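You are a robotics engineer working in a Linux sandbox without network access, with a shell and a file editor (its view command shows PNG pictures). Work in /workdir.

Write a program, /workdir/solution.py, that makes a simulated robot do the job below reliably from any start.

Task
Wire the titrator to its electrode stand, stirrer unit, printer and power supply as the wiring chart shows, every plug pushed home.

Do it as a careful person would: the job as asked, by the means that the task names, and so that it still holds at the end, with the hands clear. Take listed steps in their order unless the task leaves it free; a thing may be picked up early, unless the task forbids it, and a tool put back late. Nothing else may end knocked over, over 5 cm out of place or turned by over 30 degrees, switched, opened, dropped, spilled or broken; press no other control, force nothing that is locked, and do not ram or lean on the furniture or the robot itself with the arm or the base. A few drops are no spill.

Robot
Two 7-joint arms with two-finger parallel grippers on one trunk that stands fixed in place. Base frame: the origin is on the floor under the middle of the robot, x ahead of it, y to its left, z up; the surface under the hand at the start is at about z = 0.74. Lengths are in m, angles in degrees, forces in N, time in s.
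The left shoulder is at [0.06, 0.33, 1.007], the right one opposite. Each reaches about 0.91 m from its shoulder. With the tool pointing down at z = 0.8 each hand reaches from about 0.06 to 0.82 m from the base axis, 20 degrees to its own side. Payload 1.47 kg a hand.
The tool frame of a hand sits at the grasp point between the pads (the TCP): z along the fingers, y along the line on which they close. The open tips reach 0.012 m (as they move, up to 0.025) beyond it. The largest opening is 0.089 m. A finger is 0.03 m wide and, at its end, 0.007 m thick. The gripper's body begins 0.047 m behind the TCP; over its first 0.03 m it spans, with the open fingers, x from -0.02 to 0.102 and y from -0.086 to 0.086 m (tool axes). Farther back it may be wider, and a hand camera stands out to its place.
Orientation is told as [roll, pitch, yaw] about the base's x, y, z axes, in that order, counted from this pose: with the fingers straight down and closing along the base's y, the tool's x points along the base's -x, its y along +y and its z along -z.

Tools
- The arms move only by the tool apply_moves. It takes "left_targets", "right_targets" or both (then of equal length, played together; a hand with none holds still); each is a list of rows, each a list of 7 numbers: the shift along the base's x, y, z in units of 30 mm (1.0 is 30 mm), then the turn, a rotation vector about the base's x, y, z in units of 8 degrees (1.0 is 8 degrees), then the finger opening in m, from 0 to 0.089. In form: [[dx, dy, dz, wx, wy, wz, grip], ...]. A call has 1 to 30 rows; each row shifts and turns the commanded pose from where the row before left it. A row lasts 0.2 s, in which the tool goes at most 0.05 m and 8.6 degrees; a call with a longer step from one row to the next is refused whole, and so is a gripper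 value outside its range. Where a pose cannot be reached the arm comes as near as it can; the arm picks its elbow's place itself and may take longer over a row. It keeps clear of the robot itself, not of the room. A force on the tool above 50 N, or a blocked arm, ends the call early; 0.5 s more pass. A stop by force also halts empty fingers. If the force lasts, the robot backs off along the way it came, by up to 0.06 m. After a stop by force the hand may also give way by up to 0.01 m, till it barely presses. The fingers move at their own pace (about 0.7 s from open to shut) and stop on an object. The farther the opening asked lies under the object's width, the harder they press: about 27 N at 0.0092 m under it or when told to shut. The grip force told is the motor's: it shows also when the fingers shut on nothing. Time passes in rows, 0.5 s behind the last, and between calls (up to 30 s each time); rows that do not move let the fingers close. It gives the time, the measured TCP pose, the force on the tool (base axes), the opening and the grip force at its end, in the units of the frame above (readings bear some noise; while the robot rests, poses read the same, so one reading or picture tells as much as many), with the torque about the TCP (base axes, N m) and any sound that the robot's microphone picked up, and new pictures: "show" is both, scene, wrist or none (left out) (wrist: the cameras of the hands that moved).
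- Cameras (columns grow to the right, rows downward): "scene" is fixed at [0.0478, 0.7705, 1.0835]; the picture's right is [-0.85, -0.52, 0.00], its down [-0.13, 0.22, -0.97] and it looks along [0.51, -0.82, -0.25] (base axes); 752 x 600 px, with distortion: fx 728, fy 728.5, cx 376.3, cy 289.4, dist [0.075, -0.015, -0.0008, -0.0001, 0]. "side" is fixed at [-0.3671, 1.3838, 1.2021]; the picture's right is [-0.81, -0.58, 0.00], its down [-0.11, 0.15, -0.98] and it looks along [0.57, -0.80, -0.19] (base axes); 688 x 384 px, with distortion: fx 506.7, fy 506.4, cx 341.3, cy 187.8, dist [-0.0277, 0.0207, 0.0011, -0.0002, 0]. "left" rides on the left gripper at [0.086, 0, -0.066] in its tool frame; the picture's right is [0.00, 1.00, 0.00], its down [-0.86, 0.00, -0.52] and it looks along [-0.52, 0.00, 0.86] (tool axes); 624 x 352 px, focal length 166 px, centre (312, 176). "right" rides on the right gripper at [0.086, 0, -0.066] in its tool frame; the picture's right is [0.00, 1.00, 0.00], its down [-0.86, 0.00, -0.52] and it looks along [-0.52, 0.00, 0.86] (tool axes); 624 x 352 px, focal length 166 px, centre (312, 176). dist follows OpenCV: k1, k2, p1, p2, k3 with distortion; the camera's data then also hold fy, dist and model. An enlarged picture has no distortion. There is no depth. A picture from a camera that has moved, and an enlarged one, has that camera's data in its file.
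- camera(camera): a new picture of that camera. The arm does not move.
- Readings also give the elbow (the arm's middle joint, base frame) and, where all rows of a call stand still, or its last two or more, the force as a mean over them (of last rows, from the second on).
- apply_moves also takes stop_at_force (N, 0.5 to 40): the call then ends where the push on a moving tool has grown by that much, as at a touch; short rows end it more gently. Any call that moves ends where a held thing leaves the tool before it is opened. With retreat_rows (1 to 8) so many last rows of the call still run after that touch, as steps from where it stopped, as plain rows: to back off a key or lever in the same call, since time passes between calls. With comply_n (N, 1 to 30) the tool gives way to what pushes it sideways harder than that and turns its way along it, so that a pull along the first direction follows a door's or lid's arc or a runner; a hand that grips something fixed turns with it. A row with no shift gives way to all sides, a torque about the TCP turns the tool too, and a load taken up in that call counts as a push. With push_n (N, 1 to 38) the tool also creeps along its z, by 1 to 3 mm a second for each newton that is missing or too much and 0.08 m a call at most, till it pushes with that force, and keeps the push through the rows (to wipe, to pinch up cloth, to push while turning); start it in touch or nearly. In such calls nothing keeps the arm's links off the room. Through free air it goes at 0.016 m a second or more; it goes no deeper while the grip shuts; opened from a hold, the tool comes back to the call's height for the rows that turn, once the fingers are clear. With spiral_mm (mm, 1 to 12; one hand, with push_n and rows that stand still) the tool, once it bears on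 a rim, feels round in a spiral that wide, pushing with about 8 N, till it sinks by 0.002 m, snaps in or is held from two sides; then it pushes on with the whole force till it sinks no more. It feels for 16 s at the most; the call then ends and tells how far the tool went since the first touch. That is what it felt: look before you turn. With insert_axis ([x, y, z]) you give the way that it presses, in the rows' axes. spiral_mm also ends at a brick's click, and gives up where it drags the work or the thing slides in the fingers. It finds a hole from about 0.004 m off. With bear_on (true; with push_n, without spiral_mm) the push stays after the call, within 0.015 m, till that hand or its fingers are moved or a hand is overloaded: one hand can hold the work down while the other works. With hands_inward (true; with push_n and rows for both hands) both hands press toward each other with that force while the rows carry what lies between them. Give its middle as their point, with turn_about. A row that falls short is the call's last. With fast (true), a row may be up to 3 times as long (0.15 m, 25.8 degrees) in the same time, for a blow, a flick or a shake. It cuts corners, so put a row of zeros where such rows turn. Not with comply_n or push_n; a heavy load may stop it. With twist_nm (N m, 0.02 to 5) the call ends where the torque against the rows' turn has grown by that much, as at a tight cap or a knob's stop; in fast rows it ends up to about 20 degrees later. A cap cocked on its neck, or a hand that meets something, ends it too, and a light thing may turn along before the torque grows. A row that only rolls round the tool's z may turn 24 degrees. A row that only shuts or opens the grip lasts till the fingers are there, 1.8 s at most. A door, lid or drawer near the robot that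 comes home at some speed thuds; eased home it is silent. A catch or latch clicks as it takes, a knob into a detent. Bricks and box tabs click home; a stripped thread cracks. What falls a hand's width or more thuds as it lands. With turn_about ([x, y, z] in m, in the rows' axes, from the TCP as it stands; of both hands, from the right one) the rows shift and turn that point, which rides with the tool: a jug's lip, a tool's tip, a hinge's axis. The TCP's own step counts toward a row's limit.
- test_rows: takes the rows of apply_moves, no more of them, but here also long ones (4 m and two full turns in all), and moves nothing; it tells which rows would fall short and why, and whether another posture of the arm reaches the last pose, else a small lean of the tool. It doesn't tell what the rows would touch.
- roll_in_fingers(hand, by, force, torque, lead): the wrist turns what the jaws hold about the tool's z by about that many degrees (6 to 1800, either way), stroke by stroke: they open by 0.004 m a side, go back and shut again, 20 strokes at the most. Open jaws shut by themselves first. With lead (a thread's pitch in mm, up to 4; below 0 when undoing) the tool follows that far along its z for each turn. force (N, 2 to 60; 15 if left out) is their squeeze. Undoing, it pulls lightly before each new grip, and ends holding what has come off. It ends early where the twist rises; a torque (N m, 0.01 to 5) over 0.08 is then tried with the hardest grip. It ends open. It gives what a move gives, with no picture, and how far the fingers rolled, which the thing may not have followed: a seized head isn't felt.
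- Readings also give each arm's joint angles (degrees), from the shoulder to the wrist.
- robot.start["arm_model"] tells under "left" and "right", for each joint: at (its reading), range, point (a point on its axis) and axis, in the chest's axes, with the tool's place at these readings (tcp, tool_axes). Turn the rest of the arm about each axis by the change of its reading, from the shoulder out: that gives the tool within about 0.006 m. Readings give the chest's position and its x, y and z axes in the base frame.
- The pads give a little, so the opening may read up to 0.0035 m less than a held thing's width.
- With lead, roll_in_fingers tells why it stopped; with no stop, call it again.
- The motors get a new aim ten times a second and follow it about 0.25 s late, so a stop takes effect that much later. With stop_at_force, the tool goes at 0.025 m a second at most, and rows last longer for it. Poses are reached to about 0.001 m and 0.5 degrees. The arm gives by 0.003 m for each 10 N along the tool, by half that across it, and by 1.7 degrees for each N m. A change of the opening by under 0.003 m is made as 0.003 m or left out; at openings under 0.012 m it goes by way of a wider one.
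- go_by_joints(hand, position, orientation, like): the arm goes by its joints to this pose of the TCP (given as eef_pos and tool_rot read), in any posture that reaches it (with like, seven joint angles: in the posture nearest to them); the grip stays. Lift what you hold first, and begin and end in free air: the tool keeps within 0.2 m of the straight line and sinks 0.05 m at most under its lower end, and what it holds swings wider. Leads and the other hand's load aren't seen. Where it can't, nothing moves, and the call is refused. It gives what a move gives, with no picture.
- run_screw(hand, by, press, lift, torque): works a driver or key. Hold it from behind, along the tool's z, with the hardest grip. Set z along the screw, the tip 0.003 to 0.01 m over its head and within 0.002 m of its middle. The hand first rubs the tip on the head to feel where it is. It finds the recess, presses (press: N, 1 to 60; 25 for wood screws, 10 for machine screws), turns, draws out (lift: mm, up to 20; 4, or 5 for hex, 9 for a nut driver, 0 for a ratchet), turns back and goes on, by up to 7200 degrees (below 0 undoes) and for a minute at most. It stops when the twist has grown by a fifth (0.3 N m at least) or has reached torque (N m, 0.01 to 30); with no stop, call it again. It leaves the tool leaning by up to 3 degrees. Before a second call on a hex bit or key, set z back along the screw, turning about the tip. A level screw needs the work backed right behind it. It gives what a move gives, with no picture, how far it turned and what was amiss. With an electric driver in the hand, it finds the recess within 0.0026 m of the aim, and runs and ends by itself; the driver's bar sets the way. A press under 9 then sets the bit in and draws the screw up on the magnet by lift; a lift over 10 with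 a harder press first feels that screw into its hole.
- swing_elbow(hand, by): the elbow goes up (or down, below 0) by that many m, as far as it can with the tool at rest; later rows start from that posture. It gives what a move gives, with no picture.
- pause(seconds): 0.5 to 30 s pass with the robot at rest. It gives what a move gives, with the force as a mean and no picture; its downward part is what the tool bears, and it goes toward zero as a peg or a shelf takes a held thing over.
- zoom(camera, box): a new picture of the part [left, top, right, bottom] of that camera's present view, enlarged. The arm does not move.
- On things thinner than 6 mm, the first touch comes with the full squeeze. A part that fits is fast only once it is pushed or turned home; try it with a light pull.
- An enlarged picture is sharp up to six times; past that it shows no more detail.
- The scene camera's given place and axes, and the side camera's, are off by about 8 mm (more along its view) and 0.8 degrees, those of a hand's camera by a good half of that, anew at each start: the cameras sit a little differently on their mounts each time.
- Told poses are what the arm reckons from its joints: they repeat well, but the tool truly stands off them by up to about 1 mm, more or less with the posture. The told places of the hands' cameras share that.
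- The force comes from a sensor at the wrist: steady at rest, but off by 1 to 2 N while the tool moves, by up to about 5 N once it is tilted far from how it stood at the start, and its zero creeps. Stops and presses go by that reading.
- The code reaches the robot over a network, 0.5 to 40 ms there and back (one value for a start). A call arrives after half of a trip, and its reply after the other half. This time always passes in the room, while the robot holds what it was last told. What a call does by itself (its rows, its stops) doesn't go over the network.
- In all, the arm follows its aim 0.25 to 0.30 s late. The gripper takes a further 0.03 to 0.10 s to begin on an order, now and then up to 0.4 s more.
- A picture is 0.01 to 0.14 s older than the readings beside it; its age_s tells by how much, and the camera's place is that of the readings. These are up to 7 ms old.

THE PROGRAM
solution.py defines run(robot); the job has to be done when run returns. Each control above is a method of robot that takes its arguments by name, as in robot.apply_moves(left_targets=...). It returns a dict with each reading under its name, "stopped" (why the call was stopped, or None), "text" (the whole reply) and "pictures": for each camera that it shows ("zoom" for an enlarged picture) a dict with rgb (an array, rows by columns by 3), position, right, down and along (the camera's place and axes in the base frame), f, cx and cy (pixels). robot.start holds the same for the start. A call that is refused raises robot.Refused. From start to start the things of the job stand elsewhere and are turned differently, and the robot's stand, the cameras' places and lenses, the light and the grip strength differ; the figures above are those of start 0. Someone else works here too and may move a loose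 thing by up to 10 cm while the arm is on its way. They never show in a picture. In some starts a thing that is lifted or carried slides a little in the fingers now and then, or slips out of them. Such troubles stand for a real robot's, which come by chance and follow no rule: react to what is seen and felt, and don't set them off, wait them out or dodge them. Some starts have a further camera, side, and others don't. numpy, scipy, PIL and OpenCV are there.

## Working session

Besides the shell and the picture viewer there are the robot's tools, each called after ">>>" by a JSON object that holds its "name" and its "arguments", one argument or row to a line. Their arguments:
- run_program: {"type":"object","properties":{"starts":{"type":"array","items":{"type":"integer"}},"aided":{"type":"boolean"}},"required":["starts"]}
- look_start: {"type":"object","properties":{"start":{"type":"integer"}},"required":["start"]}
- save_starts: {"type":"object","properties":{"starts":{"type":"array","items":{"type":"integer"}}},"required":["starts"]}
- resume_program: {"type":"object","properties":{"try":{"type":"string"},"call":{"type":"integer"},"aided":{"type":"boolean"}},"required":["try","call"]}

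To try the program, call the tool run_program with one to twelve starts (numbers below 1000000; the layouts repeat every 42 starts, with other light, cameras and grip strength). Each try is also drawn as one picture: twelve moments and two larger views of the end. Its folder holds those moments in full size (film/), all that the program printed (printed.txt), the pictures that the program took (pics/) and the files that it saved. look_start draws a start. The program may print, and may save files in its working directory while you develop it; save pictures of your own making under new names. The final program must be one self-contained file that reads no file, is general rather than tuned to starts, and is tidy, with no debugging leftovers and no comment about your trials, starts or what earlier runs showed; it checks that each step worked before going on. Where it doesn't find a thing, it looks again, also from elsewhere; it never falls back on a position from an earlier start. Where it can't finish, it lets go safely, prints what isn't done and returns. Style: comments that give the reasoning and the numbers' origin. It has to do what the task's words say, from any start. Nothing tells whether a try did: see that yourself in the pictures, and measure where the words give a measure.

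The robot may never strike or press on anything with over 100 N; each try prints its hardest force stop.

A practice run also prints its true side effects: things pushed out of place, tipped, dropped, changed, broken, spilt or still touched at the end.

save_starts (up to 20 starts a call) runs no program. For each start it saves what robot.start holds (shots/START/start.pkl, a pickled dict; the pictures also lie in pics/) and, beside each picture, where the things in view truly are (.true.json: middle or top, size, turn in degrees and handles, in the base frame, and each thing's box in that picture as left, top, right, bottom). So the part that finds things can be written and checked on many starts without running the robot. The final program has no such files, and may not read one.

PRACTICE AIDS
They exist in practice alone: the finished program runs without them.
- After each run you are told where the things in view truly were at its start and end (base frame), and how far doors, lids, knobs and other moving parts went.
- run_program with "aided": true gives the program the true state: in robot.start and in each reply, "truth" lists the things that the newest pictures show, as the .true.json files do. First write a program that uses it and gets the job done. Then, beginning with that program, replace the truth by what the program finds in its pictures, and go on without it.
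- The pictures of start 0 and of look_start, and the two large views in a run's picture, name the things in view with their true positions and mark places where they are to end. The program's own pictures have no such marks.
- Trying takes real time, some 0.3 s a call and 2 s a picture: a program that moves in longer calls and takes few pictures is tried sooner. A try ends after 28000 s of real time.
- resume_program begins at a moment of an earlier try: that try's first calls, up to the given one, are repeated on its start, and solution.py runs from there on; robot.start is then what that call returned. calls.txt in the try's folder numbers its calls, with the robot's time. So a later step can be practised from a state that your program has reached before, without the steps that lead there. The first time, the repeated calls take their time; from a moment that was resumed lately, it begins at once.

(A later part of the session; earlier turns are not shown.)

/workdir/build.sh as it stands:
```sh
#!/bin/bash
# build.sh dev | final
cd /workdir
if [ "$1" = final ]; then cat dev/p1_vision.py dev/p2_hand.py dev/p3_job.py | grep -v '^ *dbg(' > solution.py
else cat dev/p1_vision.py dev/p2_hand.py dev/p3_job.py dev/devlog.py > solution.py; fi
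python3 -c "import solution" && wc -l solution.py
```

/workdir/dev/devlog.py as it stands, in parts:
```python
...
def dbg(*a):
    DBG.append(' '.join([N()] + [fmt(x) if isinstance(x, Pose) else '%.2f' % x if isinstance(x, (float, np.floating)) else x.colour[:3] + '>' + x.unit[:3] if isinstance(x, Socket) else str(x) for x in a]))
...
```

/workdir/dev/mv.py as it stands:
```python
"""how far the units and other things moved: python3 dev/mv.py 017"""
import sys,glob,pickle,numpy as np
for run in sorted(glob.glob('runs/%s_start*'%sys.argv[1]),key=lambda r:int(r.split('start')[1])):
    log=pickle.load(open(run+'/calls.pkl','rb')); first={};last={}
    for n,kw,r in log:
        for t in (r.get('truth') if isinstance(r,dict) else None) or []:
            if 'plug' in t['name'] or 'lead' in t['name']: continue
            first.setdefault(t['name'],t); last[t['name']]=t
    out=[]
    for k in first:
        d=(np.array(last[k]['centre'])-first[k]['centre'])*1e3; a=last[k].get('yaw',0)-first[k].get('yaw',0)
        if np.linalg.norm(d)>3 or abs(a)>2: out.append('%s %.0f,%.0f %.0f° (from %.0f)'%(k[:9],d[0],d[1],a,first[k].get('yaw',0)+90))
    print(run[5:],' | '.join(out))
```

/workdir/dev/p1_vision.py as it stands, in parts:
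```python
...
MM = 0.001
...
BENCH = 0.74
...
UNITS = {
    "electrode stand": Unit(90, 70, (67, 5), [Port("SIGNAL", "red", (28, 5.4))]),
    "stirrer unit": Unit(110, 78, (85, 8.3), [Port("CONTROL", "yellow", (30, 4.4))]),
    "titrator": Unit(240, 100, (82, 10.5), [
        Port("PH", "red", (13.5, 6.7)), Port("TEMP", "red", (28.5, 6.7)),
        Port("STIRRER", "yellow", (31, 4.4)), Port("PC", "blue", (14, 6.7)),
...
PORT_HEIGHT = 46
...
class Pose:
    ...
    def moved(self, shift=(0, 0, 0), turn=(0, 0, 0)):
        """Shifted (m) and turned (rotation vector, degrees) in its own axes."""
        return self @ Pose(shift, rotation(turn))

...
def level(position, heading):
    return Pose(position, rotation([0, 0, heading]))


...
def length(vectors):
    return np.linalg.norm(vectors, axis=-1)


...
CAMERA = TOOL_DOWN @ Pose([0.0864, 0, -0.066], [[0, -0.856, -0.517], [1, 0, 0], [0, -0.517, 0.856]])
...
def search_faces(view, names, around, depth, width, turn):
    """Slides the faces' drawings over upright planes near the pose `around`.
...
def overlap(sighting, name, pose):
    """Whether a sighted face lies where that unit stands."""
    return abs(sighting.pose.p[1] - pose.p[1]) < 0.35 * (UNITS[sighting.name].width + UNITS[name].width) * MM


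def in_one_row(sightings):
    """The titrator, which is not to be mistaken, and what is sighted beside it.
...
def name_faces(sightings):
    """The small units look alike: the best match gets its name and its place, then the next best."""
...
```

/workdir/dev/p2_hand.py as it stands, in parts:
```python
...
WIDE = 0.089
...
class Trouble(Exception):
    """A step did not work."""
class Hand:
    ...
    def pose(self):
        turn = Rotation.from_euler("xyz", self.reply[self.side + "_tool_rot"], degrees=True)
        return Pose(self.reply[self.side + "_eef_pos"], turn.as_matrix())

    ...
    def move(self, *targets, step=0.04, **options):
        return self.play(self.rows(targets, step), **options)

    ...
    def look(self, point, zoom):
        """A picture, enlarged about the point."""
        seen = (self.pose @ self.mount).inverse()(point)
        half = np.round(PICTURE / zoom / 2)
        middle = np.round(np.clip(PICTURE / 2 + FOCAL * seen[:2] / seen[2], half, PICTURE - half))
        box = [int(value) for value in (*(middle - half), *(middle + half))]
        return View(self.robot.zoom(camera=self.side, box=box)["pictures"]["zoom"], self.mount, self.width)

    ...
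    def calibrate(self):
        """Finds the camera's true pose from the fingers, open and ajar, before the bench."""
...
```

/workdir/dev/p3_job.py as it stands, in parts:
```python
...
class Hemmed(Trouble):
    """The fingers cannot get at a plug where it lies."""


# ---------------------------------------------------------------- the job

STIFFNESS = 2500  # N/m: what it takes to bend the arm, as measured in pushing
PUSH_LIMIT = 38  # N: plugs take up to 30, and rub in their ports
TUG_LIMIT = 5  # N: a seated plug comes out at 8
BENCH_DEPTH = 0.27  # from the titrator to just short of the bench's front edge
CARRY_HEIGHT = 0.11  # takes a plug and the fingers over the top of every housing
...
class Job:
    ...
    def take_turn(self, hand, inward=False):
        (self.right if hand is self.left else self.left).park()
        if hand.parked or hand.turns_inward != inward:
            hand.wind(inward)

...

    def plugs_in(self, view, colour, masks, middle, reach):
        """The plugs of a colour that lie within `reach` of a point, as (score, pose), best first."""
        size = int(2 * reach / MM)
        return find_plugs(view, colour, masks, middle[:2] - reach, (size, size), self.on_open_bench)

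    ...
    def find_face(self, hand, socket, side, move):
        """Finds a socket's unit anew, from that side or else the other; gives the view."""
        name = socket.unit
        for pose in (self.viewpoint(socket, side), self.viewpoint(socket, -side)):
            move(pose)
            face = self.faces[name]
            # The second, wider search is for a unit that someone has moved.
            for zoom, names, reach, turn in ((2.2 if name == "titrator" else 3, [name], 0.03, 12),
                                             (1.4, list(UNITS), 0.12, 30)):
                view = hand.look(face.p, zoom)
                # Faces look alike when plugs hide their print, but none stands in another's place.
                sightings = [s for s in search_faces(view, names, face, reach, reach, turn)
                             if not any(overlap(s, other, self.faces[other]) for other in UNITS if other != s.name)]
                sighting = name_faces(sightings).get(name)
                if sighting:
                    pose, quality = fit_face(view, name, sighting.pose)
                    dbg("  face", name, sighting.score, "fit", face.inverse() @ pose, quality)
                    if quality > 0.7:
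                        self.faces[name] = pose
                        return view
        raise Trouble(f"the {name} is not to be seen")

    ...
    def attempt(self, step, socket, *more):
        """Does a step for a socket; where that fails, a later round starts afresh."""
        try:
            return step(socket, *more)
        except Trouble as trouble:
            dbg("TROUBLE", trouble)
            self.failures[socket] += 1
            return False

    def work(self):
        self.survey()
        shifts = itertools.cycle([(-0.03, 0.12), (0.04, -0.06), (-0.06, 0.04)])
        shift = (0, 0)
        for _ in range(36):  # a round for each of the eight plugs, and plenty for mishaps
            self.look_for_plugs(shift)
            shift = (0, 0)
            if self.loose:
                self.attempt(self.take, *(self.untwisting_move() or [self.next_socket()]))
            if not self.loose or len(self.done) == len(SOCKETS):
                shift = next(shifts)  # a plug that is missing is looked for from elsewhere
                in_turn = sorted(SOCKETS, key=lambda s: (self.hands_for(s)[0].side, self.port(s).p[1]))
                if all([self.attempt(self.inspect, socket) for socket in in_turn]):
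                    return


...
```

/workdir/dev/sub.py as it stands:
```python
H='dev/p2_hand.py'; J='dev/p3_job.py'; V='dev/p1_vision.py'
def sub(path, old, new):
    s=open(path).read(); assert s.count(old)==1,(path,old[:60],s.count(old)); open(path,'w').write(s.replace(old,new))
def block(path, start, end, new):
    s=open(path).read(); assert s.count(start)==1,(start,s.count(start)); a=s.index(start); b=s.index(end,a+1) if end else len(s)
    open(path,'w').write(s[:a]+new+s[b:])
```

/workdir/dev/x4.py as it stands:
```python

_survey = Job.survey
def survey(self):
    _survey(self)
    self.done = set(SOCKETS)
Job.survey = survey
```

```bash
cd /workdir && grep -v "push \|plugs \| face \|wound F\|above\|hover\| hold\|lineup\|eased\|touch" runs/026_start98/dbg.txt | grep -v "inspect .* \(-[01]\|0\)\.[0-9]* \(1.00\|0.[6-9]\)" | cut -c1-170 | head -150
```

```text
[8] left calibrated 0.95 [-0.2 7.4 2.7|-0.1 0.2 0.3]
[18] right calibrated 0.93 [-0.7 5.7 5.5|-0.3 -0.2 -0.2]
[21] survey sti 0.87 [653.0 201.9 786.0|0.0 0.0 0.0] pri 0.85 [668.0 -204.4 786.0|0.0 0.0 0.0] tit 0.84 [671.0 -0.6 786.0|0.0 0.0 0.0] pow 0.80 [645.3 -328.2 786.0|0.0 0.
[25] uppers swapped False
[25] uppers swapped False
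[25] uppers swapped False
[25] uppers swapped False
[25] plan 0.87 red>ele red>tit blu>tit bla>pow blu>pri bla>tit yel>tit yel>sti
[25] CONNECT red>ele [591.9 32.7 746.5|0.0 0.0 -20.0] failures 0 wound 0 goal None
[31] entry [0. 0. 30.] 0 direct 0 solid 0
[36] down [0.1 -0.1 -0.7|-0.1 0.1 0.2] False
[37] width 16.10 [10.9 0.0 -19.8|0.0 0.0 0.0]
[55] pushed True 8.10 slid -1.88
[62] uppers swapped False
[62] uppers swapped False
[62] uppers swapped False
[62] uppers swapped False
[62] plan 1.54 yel>tit yel>sti red>tit blu>tit bla>pow bla>tit blu>pri
[62] CONNECT yel>tit [559.2 223.8 746.5|0.0 0.0 -30.0] failures 0 wound 0 goal None
[68] entry [0. 0. 30.] 0 direct 0 solid 0
[73] down [0.3 -0.4 -0.6|0.3 0.1 -0.1] False
[74] width 16.10 [11.0 0.0 -19.9|0.0 0.0 0.0]
[91] pushed True 8.30 slid 0.62
[98] plan 1.47 red>tit blu>tit bla>pow blu>pri bla>tit yel>sti
[98] CONNECT red>tit [560.5 63.6 746.5|0.0 0.0 -70.0] failures 0 wound 0 goal None
[106] entry [0. 0. 30.] 0 direct 0 solid 0
[111] down [-0.4 -0.3 0.1|-0.2 -0.2 -0.2] False
[112] width 16.10 [11.4 0.0 -20.5|0.0 0.0 0.0]
[113] lay down [557.9 131.6 746.5|0.0 0.0 0.0]
[119] TROUBLE the red plug has to be taken anew
[123] plan 1.52 blu>tit bla>pow blu>pri bla>tit yel>sti red>tit
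[123] CONNECT blu>tit [553.4 -202.2 746.5|0.0 0.0 -10.0] failures 0 wound 0 goal None
[129] entry [24. 0. 30.] 0 direct 142 solid 0
[134] down [0.5 -0.8 0.1|0.0 0.0 0.3] False
[135] width 16.10 [10.6 0.0 -23.0|0.0 0.0 0.0]
[153] pushed True 11.30 slid 0.68
[160] plan 0.75 bla>pow bla>tit blu>pri yel>sti red>tit
[160] CONNECT bla>pow [597.7 -108.9 746.5|0.0 0.0 -30.0] failures 0 wound 0 goal None
[166] entry [0. 0. 30.] 0 direct 0 solid 0
[171] down [0.6 0.3 0.3|0.2 -0.1 0.2] False
[172] width 16.10 [10.5 -0.0 -20.8|0.0 0.0 0.0]
[190] pushed True 9.20 slid 0.25
[197] plan 1.25 bla>tit blu>pri yel>sti red>tit
[197] CONNECT bla>tit [602.5 -99.5 746.5|0.0 0.0 60.0] failures 0 wound 0 goal None
[205] entry None None direct 0 solid 0
[211] DRAW right bla>tit [602.5 -99.5 746.5|0.0 0.0 60.0] wound 0 at 5 cost 20 [556.0 -155.9 765.0|0.0 0.0 24.0] to [517.89 -215.86 746.5]
[215] down [-0.8 0.4 0.7|-0.1 -0.1 0.1] True
[216] pinched 3.60
[217] drawn [517.4 -216.2 769.0|-0.1 -0.1 24.1] 3.60 
[221] TROUBLE there is no room beside the black plug
[225] plan 1.80 bla>tit blu>pri yel>sti red>tit
[225] CONNECT bla>tit [576.8 -172.3 746.5|0.0 0.0 50.0] failures 1 wound 0 goal None
[231] entry [0. 0. 30.] 0 direct 0 solid 0
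[234] TROUBLE the right arm does not get where it has to
[238] plan 1.80 bla>tit blu>pri yel>sti red>tit
[238] CONNECT bla>tit [577.3 -171.2 746.5|0.0 0.0 50.0] failures 2 wound 0 goal None
[244] entry [-12. 0. 30.] 0 direct 0 solid 0
[247] TROUBLE the right arm does not get where it has to
[251] plan 1.80 bla>tit blu>pri yel>sti red>tit
[251] CONNECT blu>pri [545.4 -263.2 746.5|0.0 0.0 -70.0] failures 0 wound 0 goal None
[257] entry [0. 0. 30.] 0 direct 0 solid 0
[262] down [0.1 0.2 0.1|-0.1 0.1 -0.0] False
[263] width 16.10 [11.1 -0.0 -20.6|0.0 0.0 0.0]
[280] pushed True 8.10 slid 0.41
[287] plan 0.74 bla>tit yel>sti red>tit
[287] CONNECT yel>sti [573.4 239.8 746.5|0.0 0.0 60.0] failures 0 wound 0 goal None
[293] entry [0. 0. 30.] 0 direct 0 solid 0
[298] down [0.6 -0.4 -0.1|-0.1 -0.3 -0.1] False
[299] width 16.10 [10.3 0.0 -20.5|0.0 0.0 0.0]
[315] pushed True 7.79 slid -0.72
[322] plan 0.00 red>tit bla>tit
[322] CONNECT red>tit [581.3 136.9 746.5|0.0 0.0 -30.0] failures 1 wound 0 goal None
[328] entry [0. 0. 30.] 0 direct 0 solid 0
[333] down [0.0 0.2 -0.8|-0.2 0.1 0.1] False
[334] width 16.10 [11.0 -0.0 -19.7|0.0 0.0 0.0]
[353] pushed True 11.30 slid -1.22
[360] plan 0.00 bla>tit
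[360] CONNECT bla>tit [523.7 -182.5 746.5|0.0 0.0 80.0] failures 3 wound 0 goal None
[365] DRAW right bla>tit [523.7 -182.5 746.5|0.0 0.0 80.0] wound 0 at 6 cost 24 [527.6 -264.7 765.0|0.0 0.0 -64.0] to [537.5 -334.67 746.5]
[369] down [0.9 0.9 0.5|0.1 0.4 0.1] True
[370] pinched 2.90
[371] drawn [538.0 -335.1 768.5|-0.2 -0.1 -64.0] 2.90 
[375] TROUBLE the black plug lies badly
[379] plan 0.00 bla>tit
[379] CONNECT bla>tit [549.2 -248.0 746.5|0.0 0.0 80.0] failures 4 wound 0 goal None
[382] right wound True [-61. -34. 21. 126. 12. 86. 135.] 
[385] entry [36. 0. 30.] 0 direct 377 solid 0
[390] TROUBLE the black plug has moved
[396] plan 0.00 bla>tit
[396] CONNECT bla>tit [548.8 -247.2 746.5|0.0 0.0 80.0] failures 5 wound 0 goal None
[399] right wound True [-60. -34. 20. 127. 11. 85. 136.] 
[402] entry [24. 0. 30.] 0 direct 348 solid 0
[407] TROUBLE the black plug has moved
[413] plan 0.00 bla>tit
[413] CONNECT bla>tit [550.7 -248.4 746.5|0.0 0.0 80.0] failures 6 wound 0 goal None
[418] DRAW right bla>tit [550.7 -248.4 746.5|0.0 0.0 80.0] wound 0 at 2 cost 8 [538.8 -291.5 765.0|-0.0 -0.0 -98.0] to [527.5 -361.47 746.5]
[422] down [0.1 0.8 0.6|-0.1 -0.2 -0.0] True
[423] pinched 2.90
[424] drawn [527.3 -360.9 768.6|-0.3 -0.1 -98.0] 2.90 
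[428] TROUBLE the black plug lies badly
[432] plan 0.00 bla>tit
[432] CONNECT bla>tit [538.3 -317.9 746.5|0.0 0.0 100.0] failures 7 wound 0 goal None
[435] right wound True [-61. -34. 21. 126. 11. 86. 136.] 
[438] entry [0. 0. 30.] 0 direct 0 solid 0
[443] down [-0.7 -0.2 -0.8|-0.0 0.1 0.1] False
[444] width 16.10 [11.7 0.0 -19.9|0.0 0.0 0.0]
[461] pushed True 7.60 slid 0.50
calls 486 real 1351
```

```bash
cd /workdir && PYTHONPATH=dev python3 - <<'E'
from sub import *
block(J,'    def survey(self):','    def plugs_in(','''    def survey(self, wanted):
        """Looks along the bench for the wanted units, wherever none is yet thought to stand."""
        sightings = []
        for x, y, z in ((0.38, 0.17, 0.92), (0.33, 0.3, 0.94), (0.43, 0.1, 0.95)):
            for hand in self.hands:
                self.take_turn(hand)
                if hand.mount is CAMERA:
                    hand.calibrate()
                hand.opening = WIDE
                hand.move(level([x, y * hand.outward, z], 0).moved(turn=[0, -35, 0]))
                for aside in (0, 0.3):
                    spot = level([x + 0.19, (y + aside) * hand.outward, BENCH + PORT_HEIGHT * MM], 0)
                    sightings += search_faces(hand.look(spot.p, 2), list(UNITS), spot, 0.16, 0.25, 27)
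            found = name_faces(s for s in in_one_row(sightings) if s.name in wanted and length(s.pose.p[:2]) < REACH
                               and not any(overlap(s, *known) for known in self.faces.items()))
            dbg("survey", *[x for n, s in found.items() for x in (n[:3], s.score, s.pose)])
            # A face in plain view scores 0.65 and more, a chance match up to 0.55.
            if sum(sighting.score > 0.6 for sighting in found.values()) == len(wanted):
                break
        self.faces.update((name, sighting.pose) for name, sighting in found.items())
        if len(self.faces) < len(UNITS):
            raise Trouble("not found: " + ", ".join(set(UNITS) - set(self.faces)))

''')
sub(J,'''        raise Trouble(f"the {name} is not to be seen")''','''        raise Misplaced(f"the {name} is not to be seen")''')
sub(J,'''    """The fingers cannot get at a plug where it lies."""
''','''    """The fingers cannot get at a plug where it lies."""


class Misplaced(Trouble):
    """A unit does not stand where it was thought to."""
''')
sub(J,'''            self.failures[socket] += 1
            return False
''','''            self.failures[socket] += 1
            if isinstance(trouble, Misplaced):
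                self.survey([socket.unit])
            return False
''')
sub(J,'''        self.survey()
''','''        self.survey(list(UNITS))
''')
sub(J,'''BENCH_DEPTH = 0.27''','''REACH = 0.87  # from the base's axis to a port: the hand's 0.82, a plug and some to spare
BENCH_DEPTH = 0.27''')
E
sed -i 's/^def survey(self):/def survey(self, wanted):/; s/_survey(self)$/_survey(self, wanted)/' dev/x4.py; sed -i 's/    self.done = set(SOCKETS)/    if len(wanted) > 1: self.done = set(SOCKETS)/' dev/x4.py; cat dev/x4.py
grep -h " survey " runs/0{1[5-9],2[0-6]}_*/dbg.txt | python3 -c "
import sys,re,numpy as np
r=[]
for l in sys.stdin:
    for m in re.finditer(r'(\w+) (0\.\d+) \[([-\d.]+) ([-\d.]+)',l):
        r.append((np.hypot(float(m[3]),float(m[4])),m[1],m[2],m[3],m[4]))
print(sorted(r)[-12:])"; sed -n 140,160p dev/p2_hand.py
```

```text
_survey = Job.survey
def survey(self, wanted):
    _survey(self, wanted)
    if len(wanted) > 1: self.done = set(SOCKETS)
Job.survey = survey
[(np.float64(744.8008861434041), 'pow', '0.79', '668.0', '-329.4'), (np.float64(744.8008861434041), 'pow', '0.82', '668.0', '-329.4'), (np.float64(747.9011298293378), 'ele', '0.68', '671.7', '328.9'), (np.float64(749.6169755281693), 'ele', '0.78', '674.0', '328.1'), (np.float64(750.1868833830674), 'ele', '0.66', '674.0', '329.4'), (np.float64(750.1868833830674), 'ele', '0.75', '674.0', '329.4'), (np.float64(750.6641392793451), 'pow', '0.76', '673.6', '-331.3'), (np.float64(753.4013007687205), 'ele', '0.77', '676.6', '331.4'), (np.float64(819.1466596403845), 'pow', '0.73', '819.0', '-15.5'), (np.float64(826.4384611088717), 'sti', '0.61', '814.2', '141.7'), (np.float64(1096.0433020642934), 'sti', '0.54', '886.6', '644.4'), (np.float64(1126.7143781810898), 'sti', '0.53', '927.3', '640.0')]
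        self.turns_inward = inward
        self.reply = self.robot.go_by_joints(
            hand=self.side, position=self.berth.p.tolist(), orientation=[0, 0, float(self.berth.heading)],
            like=(POSTURE * (MIRRORED if inward else 1)).tolist())
        dbg(self.side, "wound", inward, np.round(self.reply[self.side + "_joint angles"]), self.reply["stopped"] or "")

    def calibrate(self):
        """Finds the camera's true pose from the fingers, open and ajar, before the bench."""
        best = 0
        for x, y in ((0.4, 0.2), (0.45, 0.1), (0.38, 0.35)):
            self.mount, views = CAMERA, []
            self.move(level([x, y * self.outward, 0.88], 0))
            for opening, zoom in ((WIDE, 2.5), (AJAR, 3)):
                self.set_opening(opening)
                views.append(self.look(self.pose([0, 0, -0.005]), zoom))
            mount, quality = calibrate(views)
            if quality > best:
                best, found = quality, mount
            if quality > 0.75:
                break
        self.mount = found
```

```bash
cd /workdir && PYTHONPATH=dev python3 - <<'E'
from sub import *
sub(H,'        best = 0\n','        best = -1\n')
sub(J,"REACH = 0.87  # from the base's axis to a port: the hand's 0.82, a plug and some to spare","REACH = 0.85  # from the base's axis to a port: the hand's 0.82 and a plug")
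E
./build.sh dev
```

```text
1776 solution.py
```

>>> {"name": "run_program", "arguments": {
  "starts": [92,121,122,123,124,125,88,91,101,102,105,107],
  "aided": true
}}

```text
start 92: the program ran to its end; ended at 791 s after 453 calls; force stops 0; side effects: none; picture: runs/029_start92/film.png
truly, at the start (base frame, m): red lead middle [0.342, -0.033, 0.742]; red plug middle [0.448, 0.01, 0.746], turned -84.0 degrees; red plug middle [0.454, -0.046, 0.746], turned -84.0 degrees; yellow lead middle [0.341, 0.217, 0.742]; yellow plug middle [0.448, 0.251, 0.746], turned -87.0 degrees; yellow plug middle [0.451, 0.195, 0.746], turned -87.0 degrees; blue lead middle [0.268, -0.275, 0.742]; blue plug middle [0.377, -0.288, 0.746], turned -111.0 degrees; blue plug middle [0.357, -0.34, 0.746], turned -111.0 degrees; black lead middle [0.317, -0.108, 0.744]; black plug middle [0.429, -0.117, 0.747], turned -106.0 degrees; black plug middle [0.409, -0.168, 0.746], turned -111.0 degrees; printer middle [0.588, -0.255, 0.787], turned -90.0 degrees; titrator middle [0.576, -0.048, 0.821], turned -92.0 degrees; power supply middle [0.588, -0.38, 0.779], turned -90.0 degrees; stirrer unit middle [0.588, 0.155, 0.779], turned -90.0 degrees
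truly, at the end (base frame, m): red lead middle [0.391, 0.178, 0.756]; red plug middle [0.499, 0.286, 0.785], turned -94.0 degrees; red plug middle [0.497, 0.05, 0.785], turned -93.0 degrees; yellow lead middle [0.388, 0.067, 0.757]; yellow plug middle [0.504, 0.155, 0.785], turned -90.0 degrees; yellow plug middle [0.493, -0.026, 0.785], turned -92.0 degrees; blue lead middle [0.387, -0.169, 0.757]; blue plug middle [0.488, -0.102, 0.785], turned -92.0 degrees; blue plug middle [0.503, -0.255, 0.785], turned -90.0 degrees; black lead middle [0.391, -0.25, 0.758]; black plug middle [0.487, -0.14, 0.785], turned -91.0 degrees; black plug middle [0.503, -0.38, 0.785], turned -91.0 degrees; power supply middle [0.588, -0.38, 0.779], turned -90.0 degrees; electrode stand middle [0.583, 0.28, 0.85], turned -94.0 degrees

start 121: the program ran to its end; ended at 657 s after 367 calls; force stops 0; side effects: none; picture: runs/029_start121/film.png
truly, at the start (base frame, m): red lead middle [0.43, 0.205, 0.743]; red plug middle [0.542, 0.196, 0.746], turned -108.0 degrees; red plug middle [0.524, 0.143, 0.746], turned -108.0 degrees; yellow lead middle [0.399, 0.3, 0.743]; yellow plug middle [0.508, 0.325, 0.746], turned -91.0 degrees; yellow plug middle [0.507, 0.269, 0.747], turned -92.0 degrees; blue lead middle [0.411, -0.189, 0.743]; blue plug middle [0.516, -0.156, 0.746], turned -88.0 degrees; blue plug middle [0.518, -0.211, 0.746], turned -88.0 degrees; black lead middle [0.421, -0.06, 0.743]; black plug middle [0.527, -0.025, 0.746], turned -88.0 degrees; black plug middle [0.528, -0.081, 0.746], turned -88.0 degrees; printer middle [0.657, -0.149, 0.787], turned -89.0 degrees; stirrer unit middle [0.688, 0.255, 0.779], turned -90.0 degrees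; titrator middle [0.667, 0.048, 0.821], turned -91.0 degrees; electrode stand middle [0.654, 0.38, 0.85], turned -86.0 degrees
truly, at the end (base frame, m): red lead middle [0.47, 0.258, 0.756]; red plug middle [0.571, 0.375, 0.785], turned -86.0 degrees; red plug middle [0.585, 0.144, 0.785], turned -91.0 degrees; yellow lead middle [0.484, 0.163, 0.758]; yellow plug middle [0.604, 0.255, 0.785], turned -90.0 degrees; yellow plug middle [0.584, 0.068, 0.785], turned -91.0 degrees; blue lead middle [0.469, -0.076, 0.757]; blue plug middle [0.581, -0.008, 0.785], turned -91.0 degrees; blue plug middle [0.572, -0.151, 0.785], turned -89.0 degrees; black lead middle [0.467, -0.164, 0.758]; black plug middle [0.581, -0.046, 0.785], turned -90.0 degrees; black plug middle [0.558, -0.288, 0.785], turned -90.0 degrees

start 122: the program ran to its end; ended at 836 s after 438 calls; force stops 0; side effects: none; picture: runs/029_start122/film.png
truly, at the start (base frame, m): red lead middle [0.378, 0.02, 0.743]; red plug middle [0.464, 0.096, 0.746], turned -65.0 degrees; red plug middle [0.487, 0.045, 0.746], turned -65.0 degrees; yellow lead middle [0.454, 0.268, 0.742]; yellow plug middle [0.563, 0.292, 0.746], turned -92.0 degrees; yellow plug middle [0.561, 0.236, 0.746], turned -92.0 degrees; blue lead middle [0.371, -0.187, 0.744]; blue plug middle [0.48, -0.186, 0.746], turned -104.0 degrees; blue plug middle [0.468, -0.242, 0.746], turned -102.0 degrees; black lead middle [0.378, -0.075, 0.743]; black plug middle [0.489, -0.05, 0.747], turned -90.0 degrees; black plug middle [0.48, -0.104, 0.746], turned -95.0 degrees; stirrer unit middle [0.688, 0.255, 0.779], turned -90.0 degrees; titrator middle [0.668, 0.042, 0.821], turned -96.0 degrees;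 electrode stand middle [0.663, 0.387, 0.85], turned -76.0 degrees; printer middle [0.688, -0.155, 0.787], turned -90.0 degrees
truly, at the end (base frame, m): red lead middle [0.479, 0.249, 0.757]; red plug middle [0.582, 0.367, 0.785], turned -76.0 degrees; red plug middle [0.596, 0.145, 0.785], turned -96.0 degrees; yellow lead middle [0.485, 0.163, 0.758]; yellow plug middle [0.605, 0.255, 0.785], turned -90.0 degrees; yellow plug middle [0.587, 0.07, 0.785], turned -96.0 degrees; blue lead middle [0.484, -0.073, 0.757]; blue plug middle [0.577, -0.006, 0.785], turned -96.0 degrees; blue plug middle [0.603, -0.155, 0.785], turned -90.0 degrees; black lead middle [0.478, -0.159, 0.757]; black plug middle [0.573, -0.043, 0.785], turned -96.0 degrees; black plug middle [0.593, -0.277, 0.785], turned -92.0 degrees

start 123: the program ran to its end; ended at 968 s after 527 calls; force stops 0; side effects: none; picture: runs/029_start123/film.png
truly, at the start (base frame, m): red lead middle [0.37, 0.092, 0.742]; red plug middle [0.463, 0.154, 0.746], turned -71.0 degrees; red plug middle [0.482, 0.102, 0.746], turned -71.0 degrees; yellow lead middle [0.391, 0.199, 0.747]; yellow plug middle [0.469, 0.274, 0.746], turned -52.0 degrees; yellow plug middle [0.504, 0.23, 0.746], turned -52.0 degrees; blue lead middle [0.355, -0.383, 0.742]; blue plug middle [0.448, -0.325, 0.746], turned -73.0 degrees; blue plug middle [0.465, -0.378, 0.746], turned -73.0 degrees; black lead middle [0.355, -0.169, 0.742]; black plug middle [0.446, -0.108, 0.746], turned -71.0 degrees; black plug middle [0.464, -0.161, 0.746], turned -71.0 degrees; stirrer unit middle [0.638, 0.205, 0.779], turned -90.0 degrees; electrode stand middle [0.608, 0.329, 0.85], turned -96.0 degrees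; titrator middle [0.638, 0.0, 0.821], turned -90.0 degrees; printer middle [0.599, -0.198, 0.787], turned -93.0 degrees
truly, at the end (base frame, m): red lead middle [0.442, 0.211, 0.772]; red plug middle [0.525, 0.339, 0.785], turned -96.0 degrees; red plug middle [0.555, 0.095, 0.785], turned -90.0 degrees; yellow lead middle [0.476, 0.112, 0.769]; yellow plug middle [0.554, 0.205, 0.785], turned 91.0 degrees; yellow plug middle [0.555, 0.019, 0.785], turned -90.0 degrees; blue lead middle [0.426, -0.108, 0.757]; blue plug middle [0.553, -0.057, 0.785], turned -90.0 degrees; blue plug middle [0.513, -0.193, 0.785], turned -93.0 degrees; black lead middle [0.43, -0.203, 0.762]; black plug middle [0.553, -0.095, 0.785], turned -89.0 degrees; black plug middle [0.518, -0.329, 0.785], turned -100.0 degrees; power supply middle [0.602, -0.343, 0.779], turned -99.0 degrees; electrode stand middle [0.608, 0.329, 0.85], turned -97.0 degrees

start 124: the program ran to its end; ended at 857 s after 470 calls; force stops 0; side effects: none; picture: runs/029_start124/film.png
truly, at the start (base frame, m): red lead middle [0.447, 0.089, 0.743]; red plug middle [0.556, 0.121, 0.746], turned -88.0 degrees; red plug middle [0.558, 0.065, 0.747], turned -90.0 degrees; yellow lead middle [0.448, 0.416, 0.742]; yellow plug middle [0.555, 0.384, 0.746], turned -121.0 degrees; yellow plug middle [0.526, 0.336, 0.746], turned -121.0 degrees; blue lead middle [0.446, -0.274, 0.742]; blue plug middle [0.541, -0.218, 0.746], turned -74.0 degrees; blue plug middle [0.556, -0.272, 0.746], turned -74.0 degrees; black lead middle [0.451, -0.006, 0.743]; black plug middle [0.561, -0.004, 0.746], turned -104.0 degrees; black plug middle [0.547, -0.058, 0.746], turned -104.0 degrees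; stirrer unit middle [0.738, 0.255, 0.779], turned -90.0 degrees; titrator middle [0.734, 0.047, 0.821], turned -88.0 degrees; electrode stand middle [0.714, 0.377, 0.85], turned -85.0 degrees
truly, at the end (base frame, m): red lead middle [0.534, 0.249, 0.757]; red plug middle [0.631, 0.37, 0.785], turned -85.0 degrees; red plug middle [0.648, 0.14, 0.785], turned -89.0 degrees; yellow lead middle [0.542, 0.153, 0.757]; yellow plug middle [0.654, 0.255, 0.785], turned -90.0 degrees; yellow plug middle [0.65, 0.064, 0.785], turned -89.0 degrees; blue lead middle [0.543, -0.081, 0.757]; blue plug middle [0.649, -0.013, 0.785], turned -86.0 degrees; blue plug middle [0.653, -0.155, 0.785], turned -90.0 degrees; black lead middle [0.544, -0.161, 0.758]; black plug middle [0.651, -0.05, 0.785], turned -88.0 degrees; black plug middle [0.648, -0.275, 0.785], turned -96.0 degrees

start 125: the program ran to its end; ended at 840 s after 448 calls; force stops 0; side effects: none; picture: runs/029_start125/film.png
truly, at the start (base frame, m): red lead middle [0.423, 0.175, 0.744]; red plug middle [0.525, 0.126, 0.746], turned -129.0 degrees; red plug middle [0.489, 0.087, 0.746], turned -124.0 degrees; yellow lead middle [0.421, 0.285, 0.742]; yellow plug middle [0.49, 0.373, 0.746], turned -54.0 degrees; yellow plug middle [0.525, 0.328, 0.746], turned -50.0 degrees; blue lead middle [0.421, -0.201, 0.742]; blue plug middle [0.528, -0.176, 0.746], turned -92.0 degrees; blue plug middle [0.526, -0.232, 0.746], turned -92.0 degrees; black lead middle [0.375, -0.004, 0.742]; black plug middle [0.484, -0.011, 0.746], turned -109.0 degrees; black plug middle [0.467, -0.064, 0.746], turned -109.0 degrees; stirrer unit middle [0.675, 0.193, 0.779], turned -91.0 degrees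; electrode stand middle [0.686, 0.33, 0.85], turned -90.0 degrees; titrator middle [0.682, -0.006, 0.821], turned -89.0 degrees; printer middle [0.673, -0.204, 0.787], turned -91.0 degrees
truly, at the end (base frame, m): red lead middle [0.494, 0.211, 0.756]; red plug middle [0.603, 0.33, 0.785], turned -90.0 degrees; red plug middle [0.597, 0.087, 0.785], turned -89.0 degrees; yellow lead middle [0.488, 0.102, 0.756]; yellow plug middle [0.605, 0.193, 0.786], turned -90.0 degrees; yellow plug middle [0.598, 0.011, 0.785], turned -89.0 degrees; blue lead middle [0.483, -0.133, 0.76]; blue plug middle [0.598, -0.065, 0.785], turned -88.0 degrees; blue plug middle [0.588, -0.203, 0.785], turned -91.0 degrees; black lead middle [0.479, -0.207, 0.758]; black plug middle [0.599, -0.104, 0.785], turned -88.0 degrees; black plug middle [0.569, -0.325, 0.785], turned -99.0 degrees

start 88: the program ran to its end; ended at 855 s after 474 calls; force stops 0; side effects: none; picture: runs/029_start88/film.png
truly, at the start (base frame, m): red lead middle [0.385, 0.182, 0.742]; red plug middle [0.479, 0.244, 0.746], turned -71.0 degrees; red plug middle [0.497, 0.191, 0.746], turned -71.0 degrees; yellow lead middle [0.293, 0.411, 0.74]; yellow plug middle [0.403, 0.433, 0.746], turned -93.0 degrees; yellow plug middle [0.4, 0.377, 0.746], turned -93.0 degrees; blue lead middle [0.387, -0.238, 0.742]; blue plug middle [0.496, -0.222, 0.746], turned -97.0 degrees; blue plug middle [0.489, -0.278, 0.746], turned -97.0 degrees; black lead middle [0.358, 0.003, 0.742]; black plug middle [0.442, 0.074, 0.746], turned -65.0 degrees; black plug middle [0.466, 0.023, 0.746], turned -65.0 degrees; printer middle [0.598, -0.103, 0.787], turned -88.0 degrees; stirrer unit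 middle [0.609, 0.306, 0.779], turned -86.0 degrees; power supply middle [0.61, -0.226, 0.779], turned -94.0 degrees; electrode stand middle [0.605, 0.439, 0.85], turned -89.0 degrees
truly, at the end (base frame, m): red lead middle [0.43, 0.312, 0.759]; red plug middle [0.522, 0.437, 0.785], turned -89.0 degrees; red plug middle [0.555, 0.196, 0.785], turned -91.0 degrees; yellow lead middle [0.433, 0.202, 0.756]; yellow plug middle [0.526, 0.3, 0.785], turned -86.0 degrees; yellow plug middle [0.555, 0.12, 0.785], turned -91.0 degrees; blue lead middle [0.43, -0.027, 0.757]; blue plug middle [0.553, 0.044, 0.785], turned -90.0 degrees; blue plug middle [0.514, -0.105, 0.785], turned -88.0 degrees; black lead middle [0.43, -0.087, 0.76]; black plug middle [0.553, 0.005, 0.785], turned -90.0 degrees; black plug middle [0.524, -0.219, 0.785], turned -97.0 degrees; electrode stand middle [0.605, 0.439, 0.85], turned -89.0 degrees

start 91: the program ran to its end; ended at 788 s after 426 calls; force stops 0; side effects: none; picture: runs/029_start91/film.png
truly, at the start (base frame, m): red lead middle [0.334, -0.03, 0.742]; red plug middle [0.441, 0.001, 0.746], turned -88.0 degrees; red plug middle [0.443, -0.055, 0.746], turned -88.0 degrees; yellow lead middle [0.36, 0.198, 0.742]; yellow plug middle [0.446, 0.27, 0.746], turned -65.0 degrees; yellow plug middle [0.47, 0.22, 0.746], turned -65.0 degrees; blue lead middle [0.278, -0.349, 0.738]; blue plug middle [0.373, -0.294, 0.746], turned -75.0 degrees; blue plug middle [0.388, -0.348, 0.746], turned -75.0 degrees; black lead middle [0.388, -0.199, 0.742]; black plug middle [0.515, -0.214, 0.746], turned -108.0 degrees; black plug middle [0.498, -0.267, 0.746], turned -108.0 degrees; printer middle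 [0.638, -0.255, 0.787], turned -90.0 degrees; power supply middle [0.608, -0.384, 0.779], turned -99.0 degrees; titrator middle [0.614, -0.051, 0.821], turned -95.0 degrees; stirrer unit middle [0.625, 0.151, 0.779], turned -91.0 degrees
truly, at the end (base frame, m): red lead middle [0.422, 0.173, 0.757]; red plug middle [0.519, 0.285, 0.785], turned -93.0 degrees; red plug middle [0.54, 0.051, 0.785], turned -95.0 degrees; yellow lead middle [0.428, 0.074, 0.758]; yellow plug middle [0.542, 0.152, 0.785], turned -91.0 degrees; yellow plug middle [0.533, -0.025, 0.785], turned -96.0 degrees; blue lead middle [0.455, -0.235, 0.765]; blue plug middle [0.524, -0.101, 0.785], turned -95.0 degrees; blue plug middle [0.553, -0.255, 0.785], turned -89.0 degrees; black lead middle [0.407, -0.229, 0.76]; black plug middle [0.521, -0.139, 0.785], turned -95.0 degrees; black plug middle [0.523, -0.37, 0.785], turned -99.0 degrees; power supply middle [0.608, -0.384, 0.779], turned -99.0 degrees

start 101: the program ran to its end; ended at 734 s after 403 calls; force stops 0; side effects: none; picture: runs/029_start101/film.png
truly, at the start (base frame, m): red lead middle [0.38, 0.186, 0.742]; red plug middle [0.478, 0.24, 0.746], turned -75.0 degrees; red plug middle [0.492, 0.186, 0.746], turned -75.0 degrees; yellow lead middle [0.286, 0.323, 0.739]; yellow plug middle [0.391, 0.36, 0.746], turned -85.0 degrees; yellow plug middle [0.396, 0.304, 0.746], turned -85.0 degrees; blue lead middle [0.33, -0.271, 0.742]; blue plug middle [0.438, -0.255, 0.746], turned -96.0 degrees; blue plug middle [0.432, -0.311, 0.746], turned -96.0 degrees; black lead middle [0.358, -0.069, 0.742]; black plug middle [0.453, -0.013, 0.746], turned -74.0 degrees; black plug middle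 [0.468, -0.067, 0.746], turned -74.0 degrees; stirrer unit middle [0.63, 0.258, 0.779], turned -90.0 degrees; titrator middle [0.624, 0.057, 0.821], turned -91.0 degrees; printer middle [0.607, -0.145, 0.787], turned -95.0 degrees; electrode stand middle [0.615, 0.382, 0.85], turned -93.0 degrees
truly, at the end (base frame, m): red lead middle [0.43, 0.262, 0.758]; red plug middle [0.532, 0.386, 0.785], turned -92.0 degrees; red plug middle [0.543, 0.154, 0.785], turned -91.0 degrees; yellow lead middle [0.434, 0.164, 0.757]; yellow plug middle [0.546, 0.258, 0.785], turned -90.0 degrees; yellow plug middle [0.541, 0.078, 0.785], turned -91.0 degrees; blue lead middle [0.423, -0.063, 0.757]; blue plug middle [0.538, 0.002, 0.785], turned -91.0 degrees; blue plug middle [0.523, -0.137, 0.785], turned -95.0 degrees; black lead middle [0.441, -0.152, 0.757]; black plug middle [0.538, -0.036, 0.785], turned -91.0 degrees; black plug middle [0.553, -0.28, 0.785], turned -90.0 degrees; electrode stand middle [0.615, 0.382, 0.85], turned -93.0 degrees

start 102: the program ran to its end; ended at 756 s after 425 calls; force stops 0; side effects: none; picture: runs/029_start102/film.png
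truly, at the start (base frame, m): red lead middle [0.348, 0.011, 0.742]; red plug middle [0.417, 0.095, 0.746], turned -53.0 degrees; red plug middle [0.449, 0.059, 0.746], turned -55.0 degrees; yellow lead middle [0.333, 0.328, 0.742]; yellow plug middle [0.415, 0.404, 0.746], turned -62.0 degrees; yellow plug middle [0.441, 0.354, 0.746], turned -62.0 degrees; blue lead middle [0.314, -0.314, 0.742]; blue plug middle [0.399, -0.243, 0.746], turned -65.0 degrees; blue plug middle [0.422, -0.294, 0.746], turned -65.0 degrees; black lead middle [0.363, -0.162, 0.742]; black plug middle [0.443, -0.096, 0.746], turned -63.0 degrees; black plug middle [0.476, -0.139, 0.746], turned -67.0 degrees; printer middle [0.628, -0.152, 0.787], turned -92.0 degrees; titrator middle [0.607, 0.051, 0.821], turned -85.0 degrees; power supply middle [0.638, -0.28, 0.779], turned -90.0 degrees; stirrer unit middle [0.6, 0.253, 0.779], turned -89.0 degrees
truly, at the end (base frame, m): red lead middle [0.416, 0.263, 0.756]; red plug middle [0.529, 0.376, 0.785], turned -92.0 degrees; red plug middle [0.516, 0.139, 0.785], turned -85.0 degrees; yellow lead middle [0.409, 0.159, 0.757]; yellow plug middle [0.516, 0.252, 0.785], turned -90.0 degrees; yellow plug middle [0.522, 0.063, 0.785], turned -86.0 degrees; blue lead middle [0.427, -0.079, 0.757]; blue plug middle [0.527, -0.013, 0.785], turned -85.0 degrees; blue plug middle [0.544, -0.149, 0.785], turned -92.0 degrees; black lead middle [0.437, -0.173, 0.759]; black plug middle [0.531, -0.051, 0.785], turned -84.0 degrees; black plug middle [0.553, -0.28, 0.785], turned -90.0 degrees; electrode stand middle [0.612, 0.373, 0.85], turned -92.0 degrees

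start 105: the program ran to its end; ended at 672 s after 370 calls; force stops 0; side effects: none; picture: runs/029_start105/film.png
truly, at the start (base frame, m): red lead middle [0.367, -0.009, 0.742]; red plug middle [0.466, 0.034, 0.746], turned -82.0 degrees; red plug middle [0.485, -0.021, 0.746], turned -85.0 degrees; yellow lead middle [0.445, 0.144, 0.742]; yellow plug middle [0.552, 0.134, 0.746], turned -109.0 degrees; yellow plug middle [0.538, 0.082, 0.746], turned -113.0 degrees; blue lead middle [0.353, -0.425, 0.741]; blue plug middle [0.44, -0.357, 0.746], turned -66.0 degrees; blue plug middle [0.462, -0.409, 0.746], turned -66.0 degrees; black lead middle [0.39, -0.219, 0.742]; black plug middle [0.494, -0.182, 0.746], turned -85.0 degrees; black plug middle [0.498, -0.238, 0.746], turned -85.0 degrees; stirrer unit middle [0.688, 0.105, 0.779], turned -90.0 degrees; electrode stand middle [0.655, 0.228, 0.85], turned -88.0 degrees; titrator middle [0.656, -0.099, 0.821], turned -91.0 degrees
truly, at the end (base frame, m): red lead middle [0.466, 0.117, 0.756]; red plug middle [0.572, 0.225, 0.785], turned -88.0 degrees; red plug middle [0.575, -0.002, 0.785], turned -91.0 degrees; yellow lead middle [0.478, 0.014, 0.759]; yellow plug middle [0.604, 0.105, 0.785], turned -90.0 degrees; yellow plug middle [0.573, -0.078, 0.785], turned -91.0 degrees; blue lead middle [0.472, -0.215, 0.757]; blue plug middle [0.57, -0.154, 0.785], turned -91.0 degrees; blue plug middle [0.59, -0.297, 0.785], turned -94.0 degrees; black lead middle [0.473, -0.308, 0.758]; black plug middle [0.569, -0.192, 0.785], turned -90.0 degrees; black plug middle [0.583, -0.429, 0.785], turned -95.0 degrees

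start 107: the program ran to its end; ended at 683 s after 369 calls; force stops 0; side effects: none; picture: runs/029_start107/film.png
truly, at the start (base frame, m): red lead middle [0.459, 0.088, 0.742]; red plug middle [0.546, 0.159, 0.746], turned -66.0 degrees; red plug middle [0.569, 0.108, 0.746], turned -66.0 degrees; yellow lead middle [0.424, 0.372, 0.742]; yellow plug middle [0.535, 0.358, 0.746], turned -112.0 degrees; yellow plug middle [0.514, 0.306, 0.746], turned -112.0 degrees; blue lead middle [0.474, -0.343, 0.742]; blue plug middle [0.583, -0.335, 0.746], turned -101.0 degrees; blue plug middle [0.573, -0.39, 0.746], turned -101.0 degrees; black lead middle [0.48, -0.158, 0.742]; black plug middle [0.575, -0.102, 0.746], turned -74.0 degrees; black plug middle [0.59, -0.156, 0.746], turned -74.0 degrees; electrode stand middle [0.703, 0.34, 0.85], turned -85.0 degrees; stirrer unit middle [0.728, 0.211, 0.779], turned -93.0 degrees; printer middle [0.713, -0.195, 0.787], turned -90.0 degrees; titrator middle [0.722, 0.008, 0.821], turned -85.0 degrees
truly, at the end (base frame, m): red lead middle [0.518, 0.207, 0.757]; red plug middle [0.62, 0.333, 0.785], turned -85.0 degrees; red plug middle [0.63, 0.095, 0.785], turned -85.0 degrees; yellow lead middle [0.533, 0.112, 0.756]; yellow plug middle [0.644, 0.215, 0.785], turned -93.0 degrees; yellow plug middle [0.637, 0.02, 0.785], turned -85.0 degrees; blue lead middle [0.527, -0.123, 0.757]; blue plug middle [0.642, -0.056, 0.785], turned -85.0 degrees; blue plug middle [0.628, -0.196, 0.785], turned -90.0 degrees; black lead middle [0.531, -0.198, 0.759]; black plug middle [0.645, -0.095, 0.785], turned -84.0 degrees; black plug middle [0.626, -0.329, 0.785], turned -108.0 degrees
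```

```bash
cd /workdir; python3 dev/ev.py 029 | cut -c1-330; python3 dev/mv.py 029 | cut -c1-200; grep -h " light " runs/029_*/dbg.txt | awk '{print $3}' | sort -n | uniq -c | tr '\n' ';'; cat runs/029_*/printed.txt
```

```text
029_start88 connects 13 calls 475 real 1407 home 3 1 2 3 2 1 2 2 | 
    entries 179:36,0,30(0/261) 295:-12,0,30(0/18)
    [121] TROUBLE there is no room beside the blue plug
    [147] TROUBLE there is no room beside the blue plug
    [169] TROUBLE the plug slipped out of the fingers
    [351] TROUBLE there is no room beside the red plug
    [415] TROUBLE there is no room beside the blue plug
029_start91 connects 11 calls 427 real 1387 home 2 3 2 2 2 2 1 3 | 
    entries 380:24,0,30(0/183)
    [90] TROUBLE the yellow plug has slid in the fingers
    [232] TROUBLE there is no room beside the black plug
    [335] TROUBLE the black plug has slid in the fingers
029_start92 connects 13 calls 454 real 1335 home 1 1 2 3 1 2 2 3 | 
    entries 282:0,32,30(0/117) 301:-12,0,30(89/123) 403:0,32,30(0/135)
    [159] TROUBLE there is no room beside the red plug
    [291] TROUBLE the blue plug is not squarely in the fingers
    [310] TROUBLE the blue plug is not squarely in the fingers
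    [329] TROUBLE the blue plug lies badly
    [355] TROUBLE there is no room beside the yellow plug
029_start101 connects 11 calls 404 real 1274 home 1 2 2 1 1 1 2 2 | 
    entries 148:36,0,30(0/151) 297:0,-32,30(0/189) 316:0,-32,30(0/198) 354:0,-32,30(0/206)
    [306] TROUBLE the yellow plug is not squarely in the fingers
    [325] TROUBLE the yellow plug is not squarely in the fingers
    [344] TROUBLE the yellow plug lies badly
029_start102 connects 9 calls 426 real 1337 home 2 2 2 2 2 2 2 1 | 
    entries 268:0,32,30(0/71)
029_start105 connects 9 calls 371 real 1190 home 2 1 1 1 1 2 2 1 | 
    entries 320:0,32,30(0/195)
    [272] TROUBLE there is no room beside the yellow plug
029_start107 connects 9 calls 370 real 1240 home 1 2 2 2 2 1 1 3 | 
    entries 318:-12,0,30(0/32)
    [308] TROUBLE there is no room beside the blue plug
029_start121 connects 9 calls 368 real 1122 home 2 2 3 2 2 1 2 2 | 
    entries 170:12,0,30(0/85)
    [124] TROUBLE there is no room beside the black plug
029_start122 connects 12 calls 439 real 1450 home 1 2 2 3 3 2 1 2 | 
    entries 255:-48,0,30(210/348) 275:0,32,23(203/411) 388:0,32,30(0/215)
    [245] TROUBLE there is no room beside the red plug
    [265] TROUBLE the red plug is not squarely in the fingers
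029_start123 connects 15 calls 528 real 1669 home 2 1 3 2 1 2 2 3 | 
    entries 69:36,0,30(4/273) 136:0,-32,23(118/275) 157:0,0,30(245/245) 312:12,0,30(0/27) 350:0,32,30(12/360)
    [124] TROUBLE there is no room beside the yellow plug
    [143] TROUBLE the fingers met something beside the yellow plug
    [174] TROUBLE the yellow plug is tilted in the fingers
    [276] TROUBLE there is no room beside the blue plug
    [302] TROUBLE there is no room beside the blue plug
    [366] TROUBLE the plug or its cord caught on something
    [392] TROUBLE the yellow plug has slid in the fingers
029_start124 connects 13 calls 471 real 1415 home 2 2 2 1 0 2 3 2 | 
    entries 185:-48,0,30(0/263)
    [200] TROUBLE the red plug has to be taken anew
    [339] TROUBLE the black plug has slid in the fingers
029_start125 connects 12 calls 449 real 1428 home 2 2 2 2 2 2 1 2 | 
    entries 104:24,0,30(0/225) 294:0,0,23(3/45) 368:-12,0,30(0/58)
    [195] TROUBLE there is no room beside the red plug
    [221] TROUBLE there is no room beside the red plug
    [284] TROUBLE the yellow plug is tilted in the fingers
    [385] TROUBLE the yellow plug is tilted in the fingers
029_start88 
029_start91 
029_start92 
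029_start101 
029_start102 
029_start105 
029_start107 
029_start121 
029_start122 
029_start123 
029_start124 
029_start125 stirrer u 14,-1 1° (from -1)
      1 15.30;     38 15.90;     49 16.00;     24 16.10;      2 16.80;      2 18.30;      2 18.50;
```

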